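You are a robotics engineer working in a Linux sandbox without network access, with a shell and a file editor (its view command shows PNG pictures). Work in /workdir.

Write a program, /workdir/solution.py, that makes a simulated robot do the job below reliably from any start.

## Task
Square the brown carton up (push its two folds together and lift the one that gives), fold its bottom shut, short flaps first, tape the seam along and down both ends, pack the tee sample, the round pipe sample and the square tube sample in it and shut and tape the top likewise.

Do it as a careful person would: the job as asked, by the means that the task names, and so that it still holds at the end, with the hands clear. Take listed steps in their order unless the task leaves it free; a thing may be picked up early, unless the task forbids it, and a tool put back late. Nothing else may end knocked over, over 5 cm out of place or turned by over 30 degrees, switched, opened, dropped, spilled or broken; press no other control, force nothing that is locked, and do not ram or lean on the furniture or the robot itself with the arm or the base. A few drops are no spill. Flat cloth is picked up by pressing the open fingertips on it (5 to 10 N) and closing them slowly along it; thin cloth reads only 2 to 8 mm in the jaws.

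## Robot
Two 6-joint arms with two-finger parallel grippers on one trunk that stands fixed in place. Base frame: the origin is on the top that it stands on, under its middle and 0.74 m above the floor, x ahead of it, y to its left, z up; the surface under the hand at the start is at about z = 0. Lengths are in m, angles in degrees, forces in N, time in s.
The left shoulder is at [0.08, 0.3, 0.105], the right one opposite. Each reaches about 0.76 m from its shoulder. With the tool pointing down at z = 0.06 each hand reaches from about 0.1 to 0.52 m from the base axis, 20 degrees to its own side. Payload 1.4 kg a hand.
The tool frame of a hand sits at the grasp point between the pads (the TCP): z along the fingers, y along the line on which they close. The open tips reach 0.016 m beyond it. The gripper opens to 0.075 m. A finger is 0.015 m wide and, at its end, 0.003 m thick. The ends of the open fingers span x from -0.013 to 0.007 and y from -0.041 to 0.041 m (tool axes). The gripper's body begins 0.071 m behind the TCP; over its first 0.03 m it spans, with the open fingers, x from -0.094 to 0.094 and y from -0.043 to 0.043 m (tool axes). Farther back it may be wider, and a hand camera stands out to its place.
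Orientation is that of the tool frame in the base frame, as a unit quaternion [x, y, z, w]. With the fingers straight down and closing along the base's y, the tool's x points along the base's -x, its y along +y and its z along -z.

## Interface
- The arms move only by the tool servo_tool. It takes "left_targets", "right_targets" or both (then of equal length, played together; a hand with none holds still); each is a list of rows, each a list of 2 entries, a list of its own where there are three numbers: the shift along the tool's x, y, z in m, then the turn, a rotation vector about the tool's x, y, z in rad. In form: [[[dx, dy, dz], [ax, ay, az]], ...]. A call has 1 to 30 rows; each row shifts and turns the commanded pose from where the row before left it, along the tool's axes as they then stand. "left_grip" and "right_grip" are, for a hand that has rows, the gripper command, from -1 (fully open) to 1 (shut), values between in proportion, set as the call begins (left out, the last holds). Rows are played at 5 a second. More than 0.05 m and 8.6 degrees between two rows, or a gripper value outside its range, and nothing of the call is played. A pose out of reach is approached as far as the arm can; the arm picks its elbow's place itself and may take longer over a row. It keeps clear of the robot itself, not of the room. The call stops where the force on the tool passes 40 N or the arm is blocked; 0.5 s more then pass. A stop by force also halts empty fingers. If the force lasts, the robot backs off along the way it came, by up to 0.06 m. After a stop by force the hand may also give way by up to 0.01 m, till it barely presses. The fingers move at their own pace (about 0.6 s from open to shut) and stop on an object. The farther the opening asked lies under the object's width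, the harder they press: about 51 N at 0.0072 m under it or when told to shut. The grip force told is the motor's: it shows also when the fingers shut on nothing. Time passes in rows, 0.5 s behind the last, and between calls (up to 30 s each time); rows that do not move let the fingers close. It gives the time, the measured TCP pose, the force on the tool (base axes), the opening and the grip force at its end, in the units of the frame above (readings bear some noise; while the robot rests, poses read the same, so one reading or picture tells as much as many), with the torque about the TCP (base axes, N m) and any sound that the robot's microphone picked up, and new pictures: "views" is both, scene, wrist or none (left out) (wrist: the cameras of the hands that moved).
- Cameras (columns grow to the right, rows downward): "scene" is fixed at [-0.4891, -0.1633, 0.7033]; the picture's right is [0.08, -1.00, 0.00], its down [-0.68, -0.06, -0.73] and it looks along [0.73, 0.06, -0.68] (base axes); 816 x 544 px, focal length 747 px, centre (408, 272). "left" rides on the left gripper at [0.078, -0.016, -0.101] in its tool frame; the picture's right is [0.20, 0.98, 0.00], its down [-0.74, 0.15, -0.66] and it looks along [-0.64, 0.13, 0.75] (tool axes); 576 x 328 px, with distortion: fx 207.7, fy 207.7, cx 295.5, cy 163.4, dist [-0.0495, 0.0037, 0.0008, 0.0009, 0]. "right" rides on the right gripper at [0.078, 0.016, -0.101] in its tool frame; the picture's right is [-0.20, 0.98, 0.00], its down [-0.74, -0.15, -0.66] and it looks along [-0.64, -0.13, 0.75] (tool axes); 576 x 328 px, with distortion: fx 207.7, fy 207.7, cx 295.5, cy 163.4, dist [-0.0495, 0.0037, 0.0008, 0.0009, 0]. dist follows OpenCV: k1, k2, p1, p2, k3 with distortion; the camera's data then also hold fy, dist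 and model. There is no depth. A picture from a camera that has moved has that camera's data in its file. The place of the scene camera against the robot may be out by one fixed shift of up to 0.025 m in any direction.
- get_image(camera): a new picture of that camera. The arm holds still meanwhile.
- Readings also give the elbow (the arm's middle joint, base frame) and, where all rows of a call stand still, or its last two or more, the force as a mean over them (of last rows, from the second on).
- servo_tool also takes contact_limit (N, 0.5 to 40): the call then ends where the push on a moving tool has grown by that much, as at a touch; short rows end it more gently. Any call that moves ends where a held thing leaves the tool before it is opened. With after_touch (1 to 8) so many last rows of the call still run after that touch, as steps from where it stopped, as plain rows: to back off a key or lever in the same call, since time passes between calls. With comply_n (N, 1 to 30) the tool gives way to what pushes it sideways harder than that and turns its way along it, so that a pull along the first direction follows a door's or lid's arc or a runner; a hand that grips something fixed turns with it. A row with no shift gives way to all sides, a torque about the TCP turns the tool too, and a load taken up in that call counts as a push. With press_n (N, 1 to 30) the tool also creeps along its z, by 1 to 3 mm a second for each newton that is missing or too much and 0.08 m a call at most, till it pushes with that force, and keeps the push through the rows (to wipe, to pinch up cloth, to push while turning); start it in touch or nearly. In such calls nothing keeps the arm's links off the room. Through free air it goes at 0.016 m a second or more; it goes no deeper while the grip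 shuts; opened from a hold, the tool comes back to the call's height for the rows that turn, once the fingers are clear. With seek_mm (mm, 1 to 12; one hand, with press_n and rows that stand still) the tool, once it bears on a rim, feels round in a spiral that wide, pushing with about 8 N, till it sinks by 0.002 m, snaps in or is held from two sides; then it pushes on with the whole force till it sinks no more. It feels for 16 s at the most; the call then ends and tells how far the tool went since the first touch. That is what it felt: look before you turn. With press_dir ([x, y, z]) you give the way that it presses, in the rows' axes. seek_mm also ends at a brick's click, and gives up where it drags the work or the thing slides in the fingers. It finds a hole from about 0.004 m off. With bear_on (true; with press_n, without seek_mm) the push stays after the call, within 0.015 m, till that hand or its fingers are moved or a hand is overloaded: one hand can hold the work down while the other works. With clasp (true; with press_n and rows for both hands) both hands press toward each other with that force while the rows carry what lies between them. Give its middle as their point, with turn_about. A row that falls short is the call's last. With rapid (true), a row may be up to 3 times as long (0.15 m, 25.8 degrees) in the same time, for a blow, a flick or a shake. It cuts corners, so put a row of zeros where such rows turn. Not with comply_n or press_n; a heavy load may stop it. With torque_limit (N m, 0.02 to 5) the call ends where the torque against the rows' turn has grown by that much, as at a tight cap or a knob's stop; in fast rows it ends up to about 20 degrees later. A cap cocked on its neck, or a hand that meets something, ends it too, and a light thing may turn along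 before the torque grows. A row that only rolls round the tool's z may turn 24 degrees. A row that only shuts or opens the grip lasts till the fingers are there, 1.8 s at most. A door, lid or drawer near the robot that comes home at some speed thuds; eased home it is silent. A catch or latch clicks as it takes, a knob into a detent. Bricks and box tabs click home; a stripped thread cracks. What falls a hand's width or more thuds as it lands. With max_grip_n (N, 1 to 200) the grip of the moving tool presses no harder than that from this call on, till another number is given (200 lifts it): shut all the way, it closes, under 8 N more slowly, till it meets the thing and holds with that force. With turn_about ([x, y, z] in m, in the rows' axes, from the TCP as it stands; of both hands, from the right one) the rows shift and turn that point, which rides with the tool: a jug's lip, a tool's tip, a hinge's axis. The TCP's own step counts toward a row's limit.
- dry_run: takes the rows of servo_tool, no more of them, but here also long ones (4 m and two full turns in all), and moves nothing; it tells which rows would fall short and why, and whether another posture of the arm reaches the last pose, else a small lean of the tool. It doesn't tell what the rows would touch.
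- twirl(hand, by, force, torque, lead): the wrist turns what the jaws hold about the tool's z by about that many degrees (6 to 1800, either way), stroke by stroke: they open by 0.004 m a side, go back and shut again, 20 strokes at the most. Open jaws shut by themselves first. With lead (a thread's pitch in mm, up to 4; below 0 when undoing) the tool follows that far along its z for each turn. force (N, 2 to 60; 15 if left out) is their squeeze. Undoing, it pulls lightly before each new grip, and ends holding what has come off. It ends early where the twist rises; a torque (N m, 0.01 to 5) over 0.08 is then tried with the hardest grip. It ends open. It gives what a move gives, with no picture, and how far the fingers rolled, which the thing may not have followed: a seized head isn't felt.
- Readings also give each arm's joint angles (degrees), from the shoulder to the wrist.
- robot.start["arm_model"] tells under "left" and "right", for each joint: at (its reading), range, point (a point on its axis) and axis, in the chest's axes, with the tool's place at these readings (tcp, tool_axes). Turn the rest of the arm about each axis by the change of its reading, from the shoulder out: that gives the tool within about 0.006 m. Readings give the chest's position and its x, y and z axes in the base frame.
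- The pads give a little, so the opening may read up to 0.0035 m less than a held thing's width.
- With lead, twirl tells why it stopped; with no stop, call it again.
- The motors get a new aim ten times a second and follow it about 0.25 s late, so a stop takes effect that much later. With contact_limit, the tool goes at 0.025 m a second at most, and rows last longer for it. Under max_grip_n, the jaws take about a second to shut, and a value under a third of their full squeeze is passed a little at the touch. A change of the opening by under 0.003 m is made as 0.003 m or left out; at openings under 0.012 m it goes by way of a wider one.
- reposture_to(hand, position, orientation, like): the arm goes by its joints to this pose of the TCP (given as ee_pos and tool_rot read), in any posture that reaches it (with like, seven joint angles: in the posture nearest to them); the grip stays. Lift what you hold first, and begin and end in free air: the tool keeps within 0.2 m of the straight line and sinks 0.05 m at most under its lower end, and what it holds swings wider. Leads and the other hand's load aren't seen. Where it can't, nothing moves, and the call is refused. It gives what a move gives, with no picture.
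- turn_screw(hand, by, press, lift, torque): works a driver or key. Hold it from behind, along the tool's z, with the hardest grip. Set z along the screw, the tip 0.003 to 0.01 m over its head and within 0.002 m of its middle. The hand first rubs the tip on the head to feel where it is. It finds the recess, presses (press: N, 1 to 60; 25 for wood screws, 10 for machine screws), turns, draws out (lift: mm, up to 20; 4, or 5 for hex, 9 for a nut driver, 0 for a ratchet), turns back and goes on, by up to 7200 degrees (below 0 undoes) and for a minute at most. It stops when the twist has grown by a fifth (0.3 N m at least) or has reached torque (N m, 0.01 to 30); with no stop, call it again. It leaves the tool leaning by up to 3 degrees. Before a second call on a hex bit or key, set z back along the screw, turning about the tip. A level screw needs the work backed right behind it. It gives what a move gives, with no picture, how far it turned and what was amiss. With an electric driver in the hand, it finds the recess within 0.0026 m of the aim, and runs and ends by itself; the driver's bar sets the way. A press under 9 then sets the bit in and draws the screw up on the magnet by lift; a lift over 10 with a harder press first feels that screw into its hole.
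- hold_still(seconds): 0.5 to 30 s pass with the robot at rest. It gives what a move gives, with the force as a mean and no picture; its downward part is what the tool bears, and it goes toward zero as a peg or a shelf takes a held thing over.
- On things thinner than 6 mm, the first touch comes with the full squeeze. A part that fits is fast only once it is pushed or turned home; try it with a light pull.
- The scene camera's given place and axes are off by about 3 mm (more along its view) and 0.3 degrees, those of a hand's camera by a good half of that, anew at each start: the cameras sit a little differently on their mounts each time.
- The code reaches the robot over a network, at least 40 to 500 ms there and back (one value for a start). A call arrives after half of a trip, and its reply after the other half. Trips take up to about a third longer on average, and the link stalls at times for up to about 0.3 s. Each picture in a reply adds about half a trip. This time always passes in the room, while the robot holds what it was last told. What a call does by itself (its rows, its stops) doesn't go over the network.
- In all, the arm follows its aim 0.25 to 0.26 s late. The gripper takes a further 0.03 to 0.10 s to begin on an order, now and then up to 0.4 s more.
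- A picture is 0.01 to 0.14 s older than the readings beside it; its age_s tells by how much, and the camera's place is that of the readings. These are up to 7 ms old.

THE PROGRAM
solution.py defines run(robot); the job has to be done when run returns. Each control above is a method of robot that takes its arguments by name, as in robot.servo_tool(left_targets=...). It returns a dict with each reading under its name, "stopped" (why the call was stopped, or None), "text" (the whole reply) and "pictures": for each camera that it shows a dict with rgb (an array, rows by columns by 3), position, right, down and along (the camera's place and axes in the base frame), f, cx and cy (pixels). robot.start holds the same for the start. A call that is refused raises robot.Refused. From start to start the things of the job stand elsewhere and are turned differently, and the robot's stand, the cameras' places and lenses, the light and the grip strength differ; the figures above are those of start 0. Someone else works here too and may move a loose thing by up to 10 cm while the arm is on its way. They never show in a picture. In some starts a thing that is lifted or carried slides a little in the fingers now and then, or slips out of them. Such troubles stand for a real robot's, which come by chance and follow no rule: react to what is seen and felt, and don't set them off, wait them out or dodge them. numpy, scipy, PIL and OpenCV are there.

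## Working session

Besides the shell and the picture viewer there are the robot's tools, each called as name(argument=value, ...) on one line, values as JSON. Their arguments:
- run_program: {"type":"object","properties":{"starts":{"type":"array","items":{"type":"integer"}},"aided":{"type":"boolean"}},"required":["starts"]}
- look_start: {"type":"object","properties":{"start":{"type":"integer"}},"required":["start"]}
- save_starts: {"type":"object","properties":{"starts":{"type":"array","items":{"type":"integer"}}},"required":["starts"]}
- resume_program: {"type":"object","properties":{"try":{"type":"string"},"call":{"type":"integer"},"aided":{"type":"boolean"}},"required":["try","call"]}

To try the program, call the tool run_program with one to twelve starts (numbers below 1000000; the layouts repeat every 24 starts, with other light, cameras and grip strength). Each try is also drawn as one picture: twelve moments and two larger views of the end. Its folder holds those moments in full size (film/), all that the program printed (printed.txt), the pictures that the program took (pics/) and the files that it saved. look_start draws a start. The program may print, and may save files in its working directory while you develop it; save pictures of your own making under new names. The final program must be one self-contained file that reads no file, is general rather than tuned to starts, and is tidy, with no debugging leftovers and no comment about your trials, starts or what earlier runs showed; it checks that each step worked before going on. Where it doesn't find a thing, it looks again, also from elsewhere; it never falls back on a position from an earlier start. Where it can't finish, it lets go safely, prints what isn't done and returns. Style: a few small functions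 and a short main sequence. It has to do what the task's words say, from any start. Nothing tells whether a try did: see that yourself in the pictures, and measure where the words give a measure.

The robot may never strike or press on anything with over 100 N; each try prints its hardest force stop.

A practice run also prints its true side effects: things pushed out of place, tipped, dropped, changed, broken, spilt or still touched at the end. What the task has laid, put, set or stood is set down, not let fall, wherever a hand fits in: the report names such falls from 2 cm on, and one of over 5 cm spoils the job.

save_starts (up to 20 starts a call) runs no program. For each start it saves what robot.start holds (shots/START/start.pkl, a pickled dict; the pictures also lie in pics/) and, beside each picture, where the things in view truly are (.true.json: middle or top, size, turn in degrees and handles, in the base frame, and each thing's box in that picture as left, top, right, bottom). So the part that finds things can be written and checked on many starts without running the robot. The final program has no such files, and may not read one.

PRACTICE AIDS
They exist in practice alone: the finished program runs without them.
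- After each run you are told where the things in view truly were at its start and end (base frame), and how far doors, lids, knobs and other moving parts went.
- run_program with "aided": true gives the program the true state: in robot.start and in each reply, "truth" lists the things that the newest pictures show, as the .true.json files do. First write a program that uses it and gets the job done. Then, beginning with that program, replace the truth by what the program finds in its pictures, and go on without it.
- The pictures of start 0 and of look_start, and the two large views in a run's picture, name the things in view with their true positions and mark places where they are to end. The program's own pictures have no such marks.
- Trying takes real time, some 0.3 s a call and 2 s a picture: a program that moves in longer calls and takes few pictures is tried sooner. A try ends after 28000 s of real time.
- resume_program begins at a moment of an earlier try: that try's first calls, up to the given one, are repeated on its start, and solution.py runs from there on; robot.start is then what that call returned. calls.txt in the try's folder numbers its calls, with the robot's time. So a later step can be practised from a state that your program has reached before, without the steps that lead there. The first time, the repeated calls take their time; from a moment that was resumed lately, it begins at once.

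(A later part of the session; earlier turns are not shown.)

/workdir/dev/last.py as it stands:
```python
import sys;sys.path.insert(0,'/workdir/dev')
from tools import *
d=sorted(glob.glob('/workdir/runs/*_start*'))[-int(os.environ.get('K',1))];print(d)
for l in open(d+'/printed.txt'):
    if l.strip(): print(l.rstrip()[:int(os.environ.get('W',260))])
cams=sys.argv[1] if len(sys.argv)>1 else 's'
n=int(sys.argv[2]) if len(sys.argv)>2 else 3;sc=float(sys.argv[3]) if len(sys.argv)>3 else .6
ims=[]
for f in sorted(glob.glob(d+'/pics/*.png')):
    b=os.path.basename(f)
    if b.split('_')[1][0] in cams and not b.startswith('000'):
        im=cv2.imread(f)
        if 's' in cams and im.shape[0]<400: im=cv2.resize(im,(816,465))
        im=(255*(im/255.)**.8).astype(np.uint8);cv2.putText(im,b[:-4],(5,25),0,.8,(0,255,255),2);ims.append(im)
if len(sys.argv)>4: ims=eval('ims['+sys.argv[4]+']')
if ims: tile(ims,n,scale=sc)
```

```bash
cd /workdir; python3 dev/last.py lr 3 1
```

```text
/workdir/runs/011_start22
(array([-61.4264, -17.3909, 155.9142,  -8.4087,  -3.9489,  -3.3206]), np.float64(19.08583645027761))
view t7.6 |l p(220,30,42) e(7,-7,17) a(-3,-1,1) F(0,0,6) g0 W2/?/178 B0/?/0/0 T0/?/0/0 C(172,-29,2)y-87t0
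(array([-44.9032,  14.568 , 118.3884,  60.2601,  48.679 , 107.365 ]), np.float64(10.634993361712901))
view t14.8 |l p(182,41,31) e(0,0,6) a(1,-1,0) F(0,-2,4) g0 W2/?/178 B0/?/0/0 T0/?/0/0 C(172,-29,2)y-87t0
   >> ["left hand out of reach, approached as fa..arm can: row 14 (row 14: the arm would meet the robot's body; short by 0.005 m and 7.0 degrees)"]
   >> ["left hand out of reach, approached as fa..e arm can: row 1 (row 1: the arm would meet the robot's body; short by 0.009 m and 6.0 degrees)"]
   >> ["left hand out of reach, approached as fa..e arm can: row 1 (row 1: the arm would meet the robot's body; short by 0.004 m and 0.0 degrees)"]
touch t21.0 |l p(175,162,100) e(1,2,0) a(1,0,0) F(6,0,2) g0 W2/?/178 B0/?/0/0 T0/?/0/0 C(172,-29,2)y-87t0
   >> ["left hand out of reach, approached as fa..e arm can: row 1 (row 1: the arm would meet the robot's body; short by 0.004 m and 6.0 degrees)"]
L t21.8 |l p(175,162,100) e(1,2,0) a(1,0,0) F(4,-1,2) g0 W2/?/178 B0/?/0/0 T0/?/0/0 C(172,-29,2)y-87t0
   >> touch
touch t27.6 |r p(189,-313,17) e(0,1,0) a(0,0,1) F(0,0,2) g0 W2/?/178 B0/?/0/0 T0/?/0/0 C(172,-29,2)y-87t0
   >> touch
in t33.4 |r p(178,-207,16) e(-4,0,1) a(-2,1,0) F(0,3,2) g0 W2/?/178 B0/?/0/0 T0/?/0/0 C(161,63,2)y-88t0
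x0 0.18329548596477518
   >> ["right hand out of reach, approached as f..arm can: row 12 (row 12: the arm would meet the robot's body; short by 0.004 m and 7.0 degrees)"]
   >> ["right hand out of reach, approached as f..e arm can: row 1 (row 1: the arm would meet the robot's body; short by 0.011 m and 6.0 degrees)"]
   >> ["right hand out of reach, approached as f..e arm can: row 2 (row 2: the arm would meet the robot's body; short by 0.005 m and 0.0 degrees)"]
touch t39.6 |r p(166,-232,76) e(-3,-1,0) a(-1,0,2) F(0,1,4) g0 W2/?/178 B0/?/0/0 T0/?/0/0 C(161,63,2)y-88t0
   >> ["right hand out of reach, approached as f..e arm can: row 1 (row 1: the arm would meet the robot's body; short by 0.007 m and 6.0 degrees)"]
   >> ["right hand out of reach, approached as f..e arm can: row 1 (row 1: the arm would meet the robot's body; short by 0.005 m and 6.0 degrees)"]
   >> ["right hand out of reach, approached as f..e arm can: row 1 (row 1: the arm would meet the robot's body; short by 0.005 m and 6.0 degrees)"]
h t41.9 |r p(166,-232,75) e(-3,-1,0) a(-1,0,2) F(0,1,4) g0 W2/?/178 B0/?/0/0 T0/?/0/0 C(161,63,2)y-88t0
   >> ["right hand out of reach, approached as f..e arm can: row 1 (row 1: the arm would meet the robot's body; short by 0.006 m and 6.0 degrees)"]
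h t42.7 |r p(166,-232,75) e(-3,-1,0) a(-1,0,2) F(0,1,3) g0 W2/?/178 B0/?/0/0 T0/?/0/0 C(161,63,2)y-88t0
sq t45.1 |r p(163,-193,73) e(-3,-2,-3) a(-1,0,2) F(5,-4,2) g0 W2/2/178 B0/-0/0/0 T0/?/0/0 C(161,63,2)y-88t0
sq0 t47.1 |r p(159,-188,89) e(-7,-2,-9) a(-1,0,2) F(0,-3,-4) g0 W2/2/178 B0/-0/0/0 T0/?/0/0 C(161,63,2)y-88t0
sq1 t48.7 |r p(154,-178,93) e(-11,-3,-8) a(-1,1,2) F(0,-3,-4) g0 W2/2/178 B0/-0/0/0 T0/?/0/0 C(161,63,2)y-88t0
sq2 t50.3 |r p(154,-166,97) e(-10,-4,-8) a(-1,1,2) F(0,-3,-4) g0 W2/2/178 B0/-0/0/0 T0/?/0/0 C(161,63,2)y-88t0
sq3 t51.8 |r p(153,-154,101) e(-10,-4,-8) a(-1,1,2) F(0,-2,-4) g0 W2/2/178 B0/-0/0/0 T0/?/0/0 C(161,63,2)y-88t0
sq4 t53.4 |r p(152,-143,104) e(-11,-5,-9) a(-1,1,2) F(1,-3,-3) g0 W2/?/178 B0/?/0/0 T0/?/0/0 C(161,63,2)y-88t0
   >> ["right hand out of reach, approached as f..arm can: row 10 (row 10: the arm would meet the robot's body; short by 0.005 m and 1.0 degrees)"]
off t56.0 |r p(170,-206,102) e(-7,-1,-6) a(-1,0,1) F(-4,3,-2) g0 W2/?/178 B0/?/0/0 T0/?/0/0 C(161,63,2)y-88t0
   >> ["right hand out of reach, approached as f..e arm can: row 1 (row 1: the arm would meet the robot's body; short by 0.018 m and 5.0 degrees)"]
   >> ["right hand out of reach, approached as f..e arm can: row 1 (row 1: the arm would meet the robot's body; short by 0.004 m and 1.0 degrees)"]
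   >> ["right hand out of reach, approached as f..e arm can: row 1 (row 1: the arm would meet the robot's body; short by 0.021 m and 4.0 degrees)"]
h t58.4 |r p(170,-207,102) e(-8,1,-5) a(-1,1,2) F(-4,4,-2) g0 W2/?/178 B0/?/0/0 T0/?/0/0 C(161,63,2)y-88t0
   >> ["right hand out of reach, approached as f..e arm can: row 1 (row 1: the arm would meet the robot's body; short by 0.021 m and 4.0 degrees)"]
h t59.2 |r p(170,-207,102) e(-8,1,-5) a(-1,1,2) F(-3,5,-3) g0 W2/?/178 B0/?/0/0 T0/?/0/0 C(161,63,2)y-88t0
sq t61.6 |r p(172,-171,106) e(-3,-2,-1) a(-1,0,2) F(5,-4,1) g0 W2/2/178 B0/-0/0/0 T0/?/0/0 C(161,63,2)y-88t0
sq0 t63.6 |r p(168,-166,121) e(-7,-3,-8) a(-1,0,2) F(0,-2,-4) g0 W2/2/178 B0/-0/0/0 T0/?/0/0 C(161,63,2)y-88t0
sq1 t65.2 |r p(163,-155,125) e(-11,-4,-8) a(-1,2,1) F(0,-3,-4) g0 W2/2/178 B0/-0/0/0 T0/?/0/0 C(161,63,2)y-88t0
sq2 t66.7 |r p(162,-143,130) e(-11,-3,-7) a(-1,2,1) F(0,-3,-4) g0 W2/2/178 B0/-0/0/0 T0/?/0/0 C(161,63,2)y-88t0
sq3 t68.3 |r p(161,-129,136) e(-11,-2,-5) a(0,2,1) F(0,-2,-4) g0 W2/2/178 B0/-0/0/0 T0/?/0/0 C(161,63,2)y-88t0
sq4 t69.9 |r p(158,-117,140) e(-13,-1,-5) a(0,2,2) F(1,-3,-4) g0 W2/?/178 B0/?/0/0 T0/?/0/0 C(161,63,2)y-88t0
   >> ["right hand out of reach, approached as f..arm can: row 12 (row 12: the arm would meet the robot's body; short by 0.004 m and 0.0 degrees)"]
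off t72.9 |r p(176,-200,117) e(-5,0,-3) a(-1,0,1) F(-2,3,-1) g0 W2/?/178 B0/?/0/0 T0/?/0/0 C(161,63,2)y-88t0
```

View /workdir/viz/a.png

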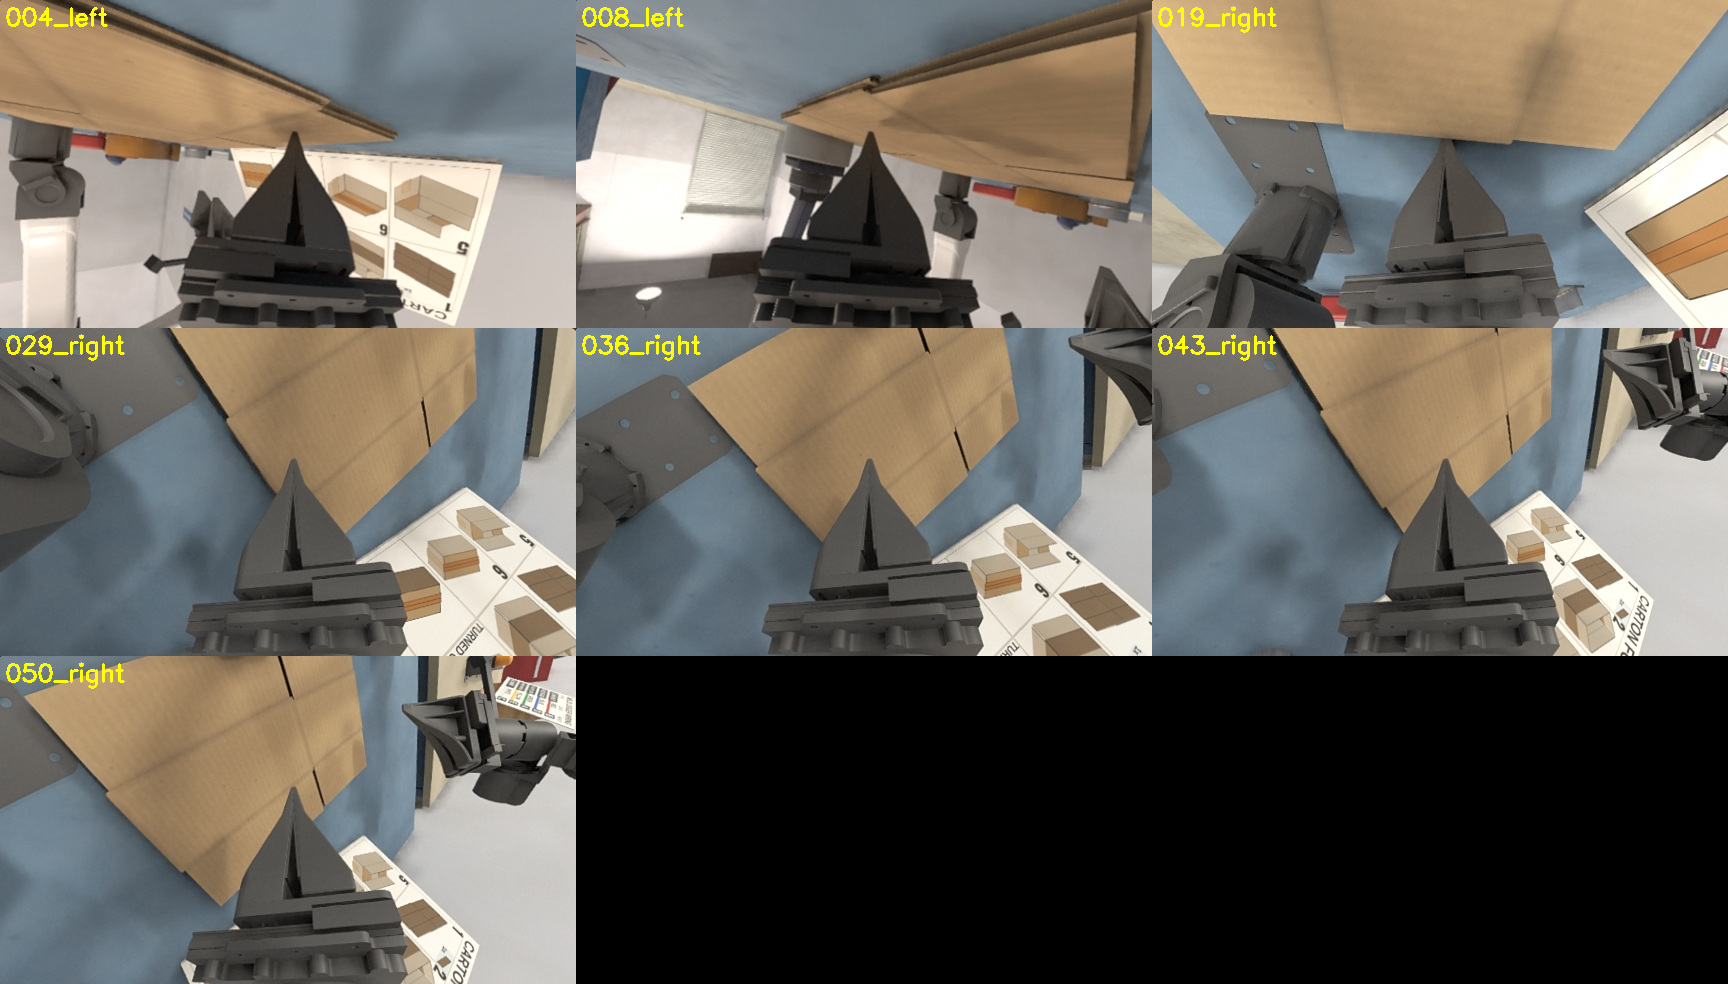

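```bash
cd /workdir; ls; cat dev/base.py; cat dev/motion.py; cat dev/tools.py; cat dev/last.py
```

```text
dev
pics
runs
shots
solution.py
start0
viz
import numpy as np, cv2, pickle, time
from scipy.spatial.transform import Rotation as Rot
np.set_printoptions(precision=4, suppress=True, linewidth=200)
rad, deg = np.radians, np.degrees
def rx(a): c,s=np.cos(rad(a)),np.sin(rad(a)); return np.array([[1,0,0],[0,c,-s],[0,s,c]])
def ry(a): c,s=np.cos(rad(a)),np.sin(rad(a)); return np.array([[c,0,s],[0,1,0],[-s,0,c]])
def rz(a): c,s=np.cos(rad(a)),np.sin(rad(a)); return np.array([[c,-s,0],[s,c,0],[0,0,1]])
def V(*a): return np.array(a,float)
def unit(v): return np.asarray(v,float)/np.linalg.norm(v)
def T(p=(0,0,0),R=np.eye(3)):
    M=np.eye(4);M[:3,:3]=R;M[:3,3]=p;return M
def inv(M): return T(-M[:3,:3].T@M[:3,3],M[:3,:3].T)
def rotvec(R): return Rot.from_matrix(R).as_rotvec()
def rot(v): return Rot.from_rotvec(v).as_matrix()
def xf(M,P): return np.asarray(P,float)@M[:3,:3].T+M[:3,3]
BASE={'left':V(.06,.3,.105),'right':V(.06,-.3,.105)}
SIGN={'left':V(-1,1,1,1,-1,-1),'right':V(1,1,1,1,1,1)}
LO={'left':V(-173,-88,2,-88,-88,-118),'right':V(-148,-88,2,-88,-88,-118)}
HI={'left':V(148,118,175,88,88,118),'right':V(173,118,175,88,88,118)}
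R0=np.array([[0,0,1.],[0,1,0],[-1,0,0]])
UP,FORE,BEND=.264,np.hypot(.245,.06),deg(np.arctan2(.06,.245))
def qread(h,a): return (V(a[0],a[1],a[3],a[4],a[5]-90,a[6]))*SIGN[h]
def chain(h,q):
    A=rz(q[0]);s=BASE[h]+A@V(.02,0,0)
    e=s+A@ry(q[1])@V(0,0,UP);w=e+A@ry(q[1]+q[2]-BEND)@V(0,0,FORE)
    B=A@ry(q[1]+q[2]+q[3]-90);c=w+B@V(.074,0,0)
    R=B@rz(-q[4])@rx(q[5])@R0
    return T(c+R@V(.044,0,.1663),R),(s,e,w,c)
def fk(h,q): return chain(h,q)[0]
def ik(h,M):
    R=M[:3,:3];c=M[:3,3]-R@V(.044,0,.1663)-BASE[h]
    q1=deg(np.arctan2(c[1],c[0]));L=rz(-q1)@R@R0.T;z=L[:,0]
    q5=-deg(np.arcsin(np.clip(z[1],-1,1)));pitch=deg(np.arctan2(-z[2],z[0]))
    if pitch<-120: pitch+=360
    X=rz(q5)@ry(-pitch)@L;q6=deg(np.arctan2(X[2,1],X[1,1]))
    r=np.hypot(c[0],c[1])-.02-.074*np.cos(rad(pitch));hh=c[2]+.074*np.sin(rad(pitch))
    d=np.hypot(r,hh);cs=(d*d-UP*UP-FORE*FORE)/(2*UP*FORE)
    g=np.arccos(np.clip(cs,-1,1))
    q2=deg(np.arctan2(r,hh)-np.arctan2(FORE*np.sin(g),UP+FORE*np.cos(g)));q3=deg(g)+BEND
    q=V(q1,q2,q3,pitch+90-q2-q3,q5,q6)
    m=min((q-LO[h]).min(),(HI[h]-q).min(),(UP+FORE-d)*1000)
    return q,m
def down(yaw=0,out=0,side=0):
    """tool pointing down, its -x toward yaw, fingers leaning out along -x and to the left"""
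    return rz(yaw)@ry(-out)@rx(side)@np.diag([-1.,1,-1])
def lerp(A,B,t): return T(A[:3,3]+(B[:3,3]-A[:3,3])*t,A[:3,:3]@rot(rotvec(A[:3,:3].T@B[:3,:3])*t))
def dist(A,B): return np.linalg.norm(A[:3,3]-B[:3,3]),deg(np.linalg.norm(rotvec(A[:3,:3].T@B[:3,:3])))
def line(A,B,ds=.03,da=7):
    d,a=dist(A,B);n=max(1,int(np.ceil(max(d/ds,a/da))))
    return [lerp(A,B,(i+1)/n) for i in range(n)]
def rows_of(A,path):
    out=[]
    for B in path:
        D=inv(A)@B;out.append([D[:3,3].tolist(),rotvec(D[:3,:3]).tolist()]);A=B
    return out
def pose_of(r,h): return T(r[h+'_ee_pos'],Rot.from_quat(r[h+'_tool_rot']).as_matrix())
def project(pic,P):
    P=np.atleast_2d(P)-pic['position'];x=P@pic['right'];y=P@pic['down'];z=P@pic['along']
    x=x/z;y=y/z
    if 'dist' in pic:
        k1,k2,p1,p2,k3=pic['dist'];r=x*x+y*y;f=1+k1*r+k2*r*r+k3*r**3
        x,y=x*f+2*p1*x*y+p2*(r+2*x*x),y*f+p1*(r+2*y*y)+2*p2*x*y
    return np.stack([pic['f']*x+pic['cx'],pic.get('fy',pic['f'])*y+pic['cy']],-1)
def rays(pic,uv):
    uv=np.atleast_2d(np.asarray(uv,float));K=np.array([[pic['f'],0,pic['cx']],[0,pic.get('fy',pic['f']),pic['cy']],[0,0,1.]])
    n=cv2.undistortPoints(uv.reshape(-1,1,2),K,np.asarray(pic.get('dist',np.zeros(5)),float)).reshape(-1,2)
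    return n[:,:1]*pic['right']+n[:,1:]*pic['down']+pic['along']
def on_plane(pic,uv,z=0):
    d=rays(pic,uv);return pic['position']+d*((z-pic['position'][2])/d[:,2:])
def jac(h,q):
    M=fk(h,q);J=np.zeros((6,6))
    for i in range(6):
        d=np.zeros(6);d[i]=.01;N=fk(h,q+d)
        J[:3,i]=(N[:3,3]-M[:3,3])/rad(.01);J[3:,i]=rotvec(N[:3,:3]@M[:3,:3].T)/rad(.01)
    return J
def jline(h,A,B,ds=.04,da=7.5):
    a,b=ik(h,A)[0],ik(h,B)[0]
    P=[fk(h,a+(b-a)*t) for t in np.linspace(0,1,21)]
    n=int(np.ceil(max(max(dist(P[i],P[i+1])[0]/ds,dist(P[i],P[i+1])[1]/da) for i in range(20))*20))+1
    return [fk(h,a+(b-a)*(i+1)/n) for i in range(n)]
class Bot:
    def __init__(s,robot,cmd=None):
        s.robot=robot;s.r=robot.start;s.log=[];s.truth={}
        s.cmd=cmd or {h:pose_of(s.r,h) for h in BASE}
        s.note(s.r)
    def note(s,r):
        s.truth_now={t['name']:t for t in r.get('truth',[]) or []};s.truth.update(s.truth_now)
    def pose(s,h): return pose_of(s.r,h)
    def force(s,h): return np.array(s.r.get(h+'_mean force',s.r[h+'_wrist_force']))
    def play(s,paths,grip=None,tag='',views='none',**kw):
        n=max(len(p) for p in paths.values())
        paths={h:list(p)+[p[-1]]*(n-len(p)) for h,p in paths.items()}
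        for h,p in paths.items():
            m=min(ik(h,M)[1] for M in p)
            if m<0: print('!!! out of reach',h,tag,round(m,1),ik(h,min(p,key=lambda M:ik(h,M)[1]))[0].round(0))
        for i in range(0,n,30):
            a={h+'_targets':rows_of(s.cmd[h],p[i:i+30]) for h,p in paths.items()}
            if grip and i==0: a.update({h+'_grip':g for h,g in grip.items()})
            s.r=r=s.robot.servo_tool(views=views if i+30>=n else 'none',**a,**kw);s.note(r)
            short=[l for l in r['text'].split('\n') if 'out of reach' in l or 'stopped' in l or 'short' in l or 'sound' in l or 'heard' in l or 'clear' in l]
            if short: print('   >>',[l[:40]+'..'+l[-95:] if len(l)>140 else l for l in short] if 'as much as was asked' not in short[0] else 'touch')
            bad=r['stopped'] or any('reach' in l or 'short' in l for l in short)
            for h,p in paths.items():
                if bad:
                    P=[s.cmd[h]]+p[i:i+30];M=s.pose(h);F=[lerp(A,B,t) for A,B in zip(P,P[1:]) for t in np.linspace(0,1,11)]
                    s.cmd[h]=min(F,key=lambda N:dist(N,M)[0]+.002*dist(N,M)[1])
                else: s.cmd[h]=p[i:i+30][-1]
            if bad and 'now the measured one' in r['text']:
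                for h in paths: s.cmd[h]=s.pose(h)
            if bad: break
        s.log.append((tag,{h:m.copy() for h,m in s.cmd.items()},r))
        if tag: print(f'{tag} t{r["time"]}',*[f'|{h[0]} p{I(s.pose(h)[:3,3]*1000)} e{I((s.pose(h)-s.cmd[h])[:3,3]*1000)} a{I(deg(rotvec(s.pose(h)[:3,:3]@s.cmd[h][:3,:3].T)))} F{I(s.force(h))} g{r[h+"_finger_gap"]*1000:.0f}' for h in paths],carton_state(s))
        return not bad
    def move(s,h,g,tag='',ds=.03,da=7,wait=0,grip=None,**kw):
        return s.play({h:line(s.cmd[h],g,ds,da)+[g]*wait},None if grip is None else {h:grip},tag,**kw)
    def swing(s,h,g,tag='',wait=0,grip=None,**kw):
        return s.play({h:jline(h,s.cmd[h],g)+[g]*wait},None if grip is None else {h:grip},tag,**kw)
    def grip(s,h,g,tag='',**kw): return s.play({h:[s.cmd[h]]*4},{h:g},tag,**kw)
    def settle(s,h,g,n=2,tag=''):
        for i in range(n):
            M=s.pose(h);d,a=dist(M,g)
            if d<.0015 and a<.8: break
            s.move(h,T(s.cmd[h][:3,3]+g[:3,3]-M[:3,3],g[:3,:3]@M[:3,:3].T@s.cmd[h][:3,:3]),wait=1,tag=tag)
    def touch(s,h,d,lim=6,tag='touch'):
        s.move(h,shift(s.cmd[h],*d),tag,ds=.005,contact_limit=lim);return s.pose(h)
    def look(s,cam='scene'):
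        r=s.robot.get_image(camera=cam);s.note(r);s.log.append(('look',None,r));return r['pictures'][cam]
    def save(s):
        pickle.dump(s.log,open('log.pkl','wb'));print('\n'+' '*2500)
def shift(M,*d): return T(M[:3,3]+V(*d),M[:3,:3])
def frame(z,x):
    z=unit(z);x=unit(np.asarray(x,float)-z*(z@np.asarray(x,float)));return np.stack([x,np.cross(z,x),z],1)
def I(v): return '('+','.join(str(int(round(x))) for x in v)+')'
def carton_state(b):
    N=b.truth_now;g=lambda n:(f"{N['brown carton '+n]['now']:.0f}" if 'brown carton '+n in N else '?')
    o='W'+'/'.join(g(w+' wall') for w in('left','right','back'))
    for e in('bottom','top'): o+=' '+e[0].upper()+'/'.join(g(f'{w} {e} flap') for w in('left','right','front','back'))
    t=N.get('brown carton')
    if t: o+=f" C{I(V(*t['centre'])*1000)}y{t['yaw']:.0f}t{t['tilt']}"
    return o
import sys;sys.path.insert(0,'/workdir/dev')
from base import *
import json,os,glob
def start(s): return pickle.load(open(f'/workdir/shots/{s}/start.pkl','rb'))
def truth(s):
    D={}
    for c in ('scene','left','right'):
        for t in json.load(open(f'/workdir/shots/{s}/pics/000_{c}.true.json'))['things']: D[t['name']]=t
    return D
def loadpic(path):
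    p={k:(np.array(v) if isinstance(v,list) else v) for k,v in json.load(open(path[:-4]+'.json')).items()}
    p['rgb']=cv2.imread(path)[:,:,::-1].copy();return p
def ortho(pic,M,x0,x1,y0,y1,res=.0005,grid=.02,gamma=.7):
    xs=np.arange(x0,x1,res);ys=np.arange(y1,y0,-res);X,Y=np.meshgrid(xs,ys)
    P=xf(M,np.stack([X,Y,0*X],-1).reshape(-1,3));uv=project(pic,P).reshape(*X.shape,2).astype(np.float32)
    im=cv2.remap(pic['rgb'][:,:,::-1].copy(),uv[...,0],uv[...,1],cv2.INTER_CUBIC)
    im=(255*(im/255.)**gamma).astype(np.uint8)
    if grid:
        for k in range(int(np.ceil(x0/grid)),int(x1/grid)+1):
            c=int((k*grid-x0)/res);im[::4,c:c+1]=(0,255,255) if k%5==0 else (200,200,200)
            if k%2==0: cv2.putText(im,f'{k*grid*1000:.0f}',(c,12),0,.4,(0,255,255))
        for k in range(int(np.ceil(y0/grid)),int(y1/grid)+1):
            c=int((y1-k*grid)/res);im[c:c+1,::4]=(0,255,255) if k%5==0 else (200,200,200);cv2.putText(im,f'{k*grid*1000:.0f}',(0,c),0,.4,(0,255,255))
    return im
def tile(ims,n,path='/workdir/viz/a.png',scale=1):
    h=max(i.shape[0] for i in ims);w=max(i.shape[1] for i in ims)
    ims=[cv2.copyMakeBorder(i,0,h-i.shape[0],0,w-i.shape[1],0) for i in ims]
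    while len(ims)%n: ims.append(ims[0]*0)
    o=np.vstack([np.hstack(ims[i:i+n]) for i in range(0,len(ims),n)])
    if scale!=1:o=cv2.resize(o,None,fx=scale,fy=scale,interpolation=cv2.INTER_AREA if scale<1 else cv2.INTER_CUBIC)
    cv2.imwrite(path,o)
LAY=[s for s in range(24) if s!=21]
def layout(s):
    t=truth(s);L={}
    for n,k in (('leaflet','leaf'),('red tape gun','gun'),('tee sample','tee'),('round pipe sample','pipe'),('square tube sample','tube'),('insulating tape','itape')):
        if n in t: L[k]=(T((*t[n]['centre'][:2],0),rz(t[n]['yaw'])),t[n]['size'])
    if 'brown carton inside' in t:
        c=t['brown carton inside'];L['carton']=(T((*c['top'][:2],0),rz(c['yaw']))@T((0,.045,0)),None)
    if s==10:
        p=start(s)['pictures']['scene'];a,b=on_plane(p,[(339,280),(540,172)]);u=unit(b-a);yaw=deg(np.arctan2(u[1],u[0]))
        L['leaf']=(T((a+b)/2,rz(yaw))@T((0,.0965,0)),[.42,.193,.265])
    if s==17: L['carton']=(T((.147,-.135,0),rz(-72)),None)
    return L
class Top:
    def __init__(s,x0=-.1,x1=.9,y0=-.85,y1=.45,res=.004): s.x1,s.y1,s.res=x1,y1,res;s.im=np.full((int((x1-x0)/res),int((y1-y0)/res),3),255,np.uint8)
    def px(s,P): P=np.atleast_2d(P);return np.c_[(s.y1-P[:,1])/s.res,(s.x1-P[:,0])/s.res].round().astype(np.int32)
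    def poly(s,P,c,fill=False): (cv2.fillPoly(s.im,[s.px(P)],c) if fill else cv2.polylines(s.im,[s.px(P)],True,c,1,cv2.LINE_AA))
    def rect(s,M,x0,x1,y0,y1,c,fill=False): s.poly(xf(M,[(x0,y0,0),(x1,y0,0),(x1,y1,0),(x0,y1,0)]),c,fill)
    def circ(s,p,r,c,t=1): cv2.circle(s.im,tuple(int(v) for v in s.px(p)[0]),int(r/s.res),c,t,cv2.LINE_AA)
    def lay(s,k,carton=True):
        L=layout(k)
        for n,(M,z) in L.items():
            if n=='carton':
                if carton: s.rect(M,-.11,.26,-.126,.126,(40,110,170))
            else: s.rect(M,-z[0]/2,z[0]/2,-z[1]/2,z[1]/2,{'leaf':(200,0,200),'gun':(0,0,255),'itape':(0,160,0)}.get(n,(60,60,60)))
        for p in (BASE['left'],BASE['right'],V(0,0,0)): s.circ(p,.04,(0,0,0),-1)
        return s
import sys;sys.path.insert(0,'/workdir/dev')
from tools import *
d=sorted(glob.glob('/workdir/runs/*_start*'))[-int(os.environ.get('K',1))];print(d)
for l in open(d+'/printed.txt'):
    if l.strip(): print(l.rstrip()[:int(os.environ.get('W',260))])
cams=sys.argv[1] if len(sys.argv)>1 else 's'
n=int(sys.argv[2]) if len(sys.argv)>2 else 3;sc=float(sys.argv[3]) if len(sys.argv)>3 else .6
ims=[]
for f in sorted(glob.glob(d+'/pics/*.png')):
    b=os.path.basename(f)
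    if b.split('_')[1][0] in cams and not b.startswith('000'):
        im=cv2.imread(f)
        if 's' in cams and im.shape[0]<400: im=cv2.resize(im,(816,465))
        im=(255*(im/255.)**.8).astype(np.uint8);cv2.putText(im,b[:-4],(5,25),0,.8,(0,255,255),2);ims.append(im)
if len(sys.argv)>4: ims=eval('ims['+sys.argv[4]+']')
if ims: tile(ims,n,scale=sc)
```

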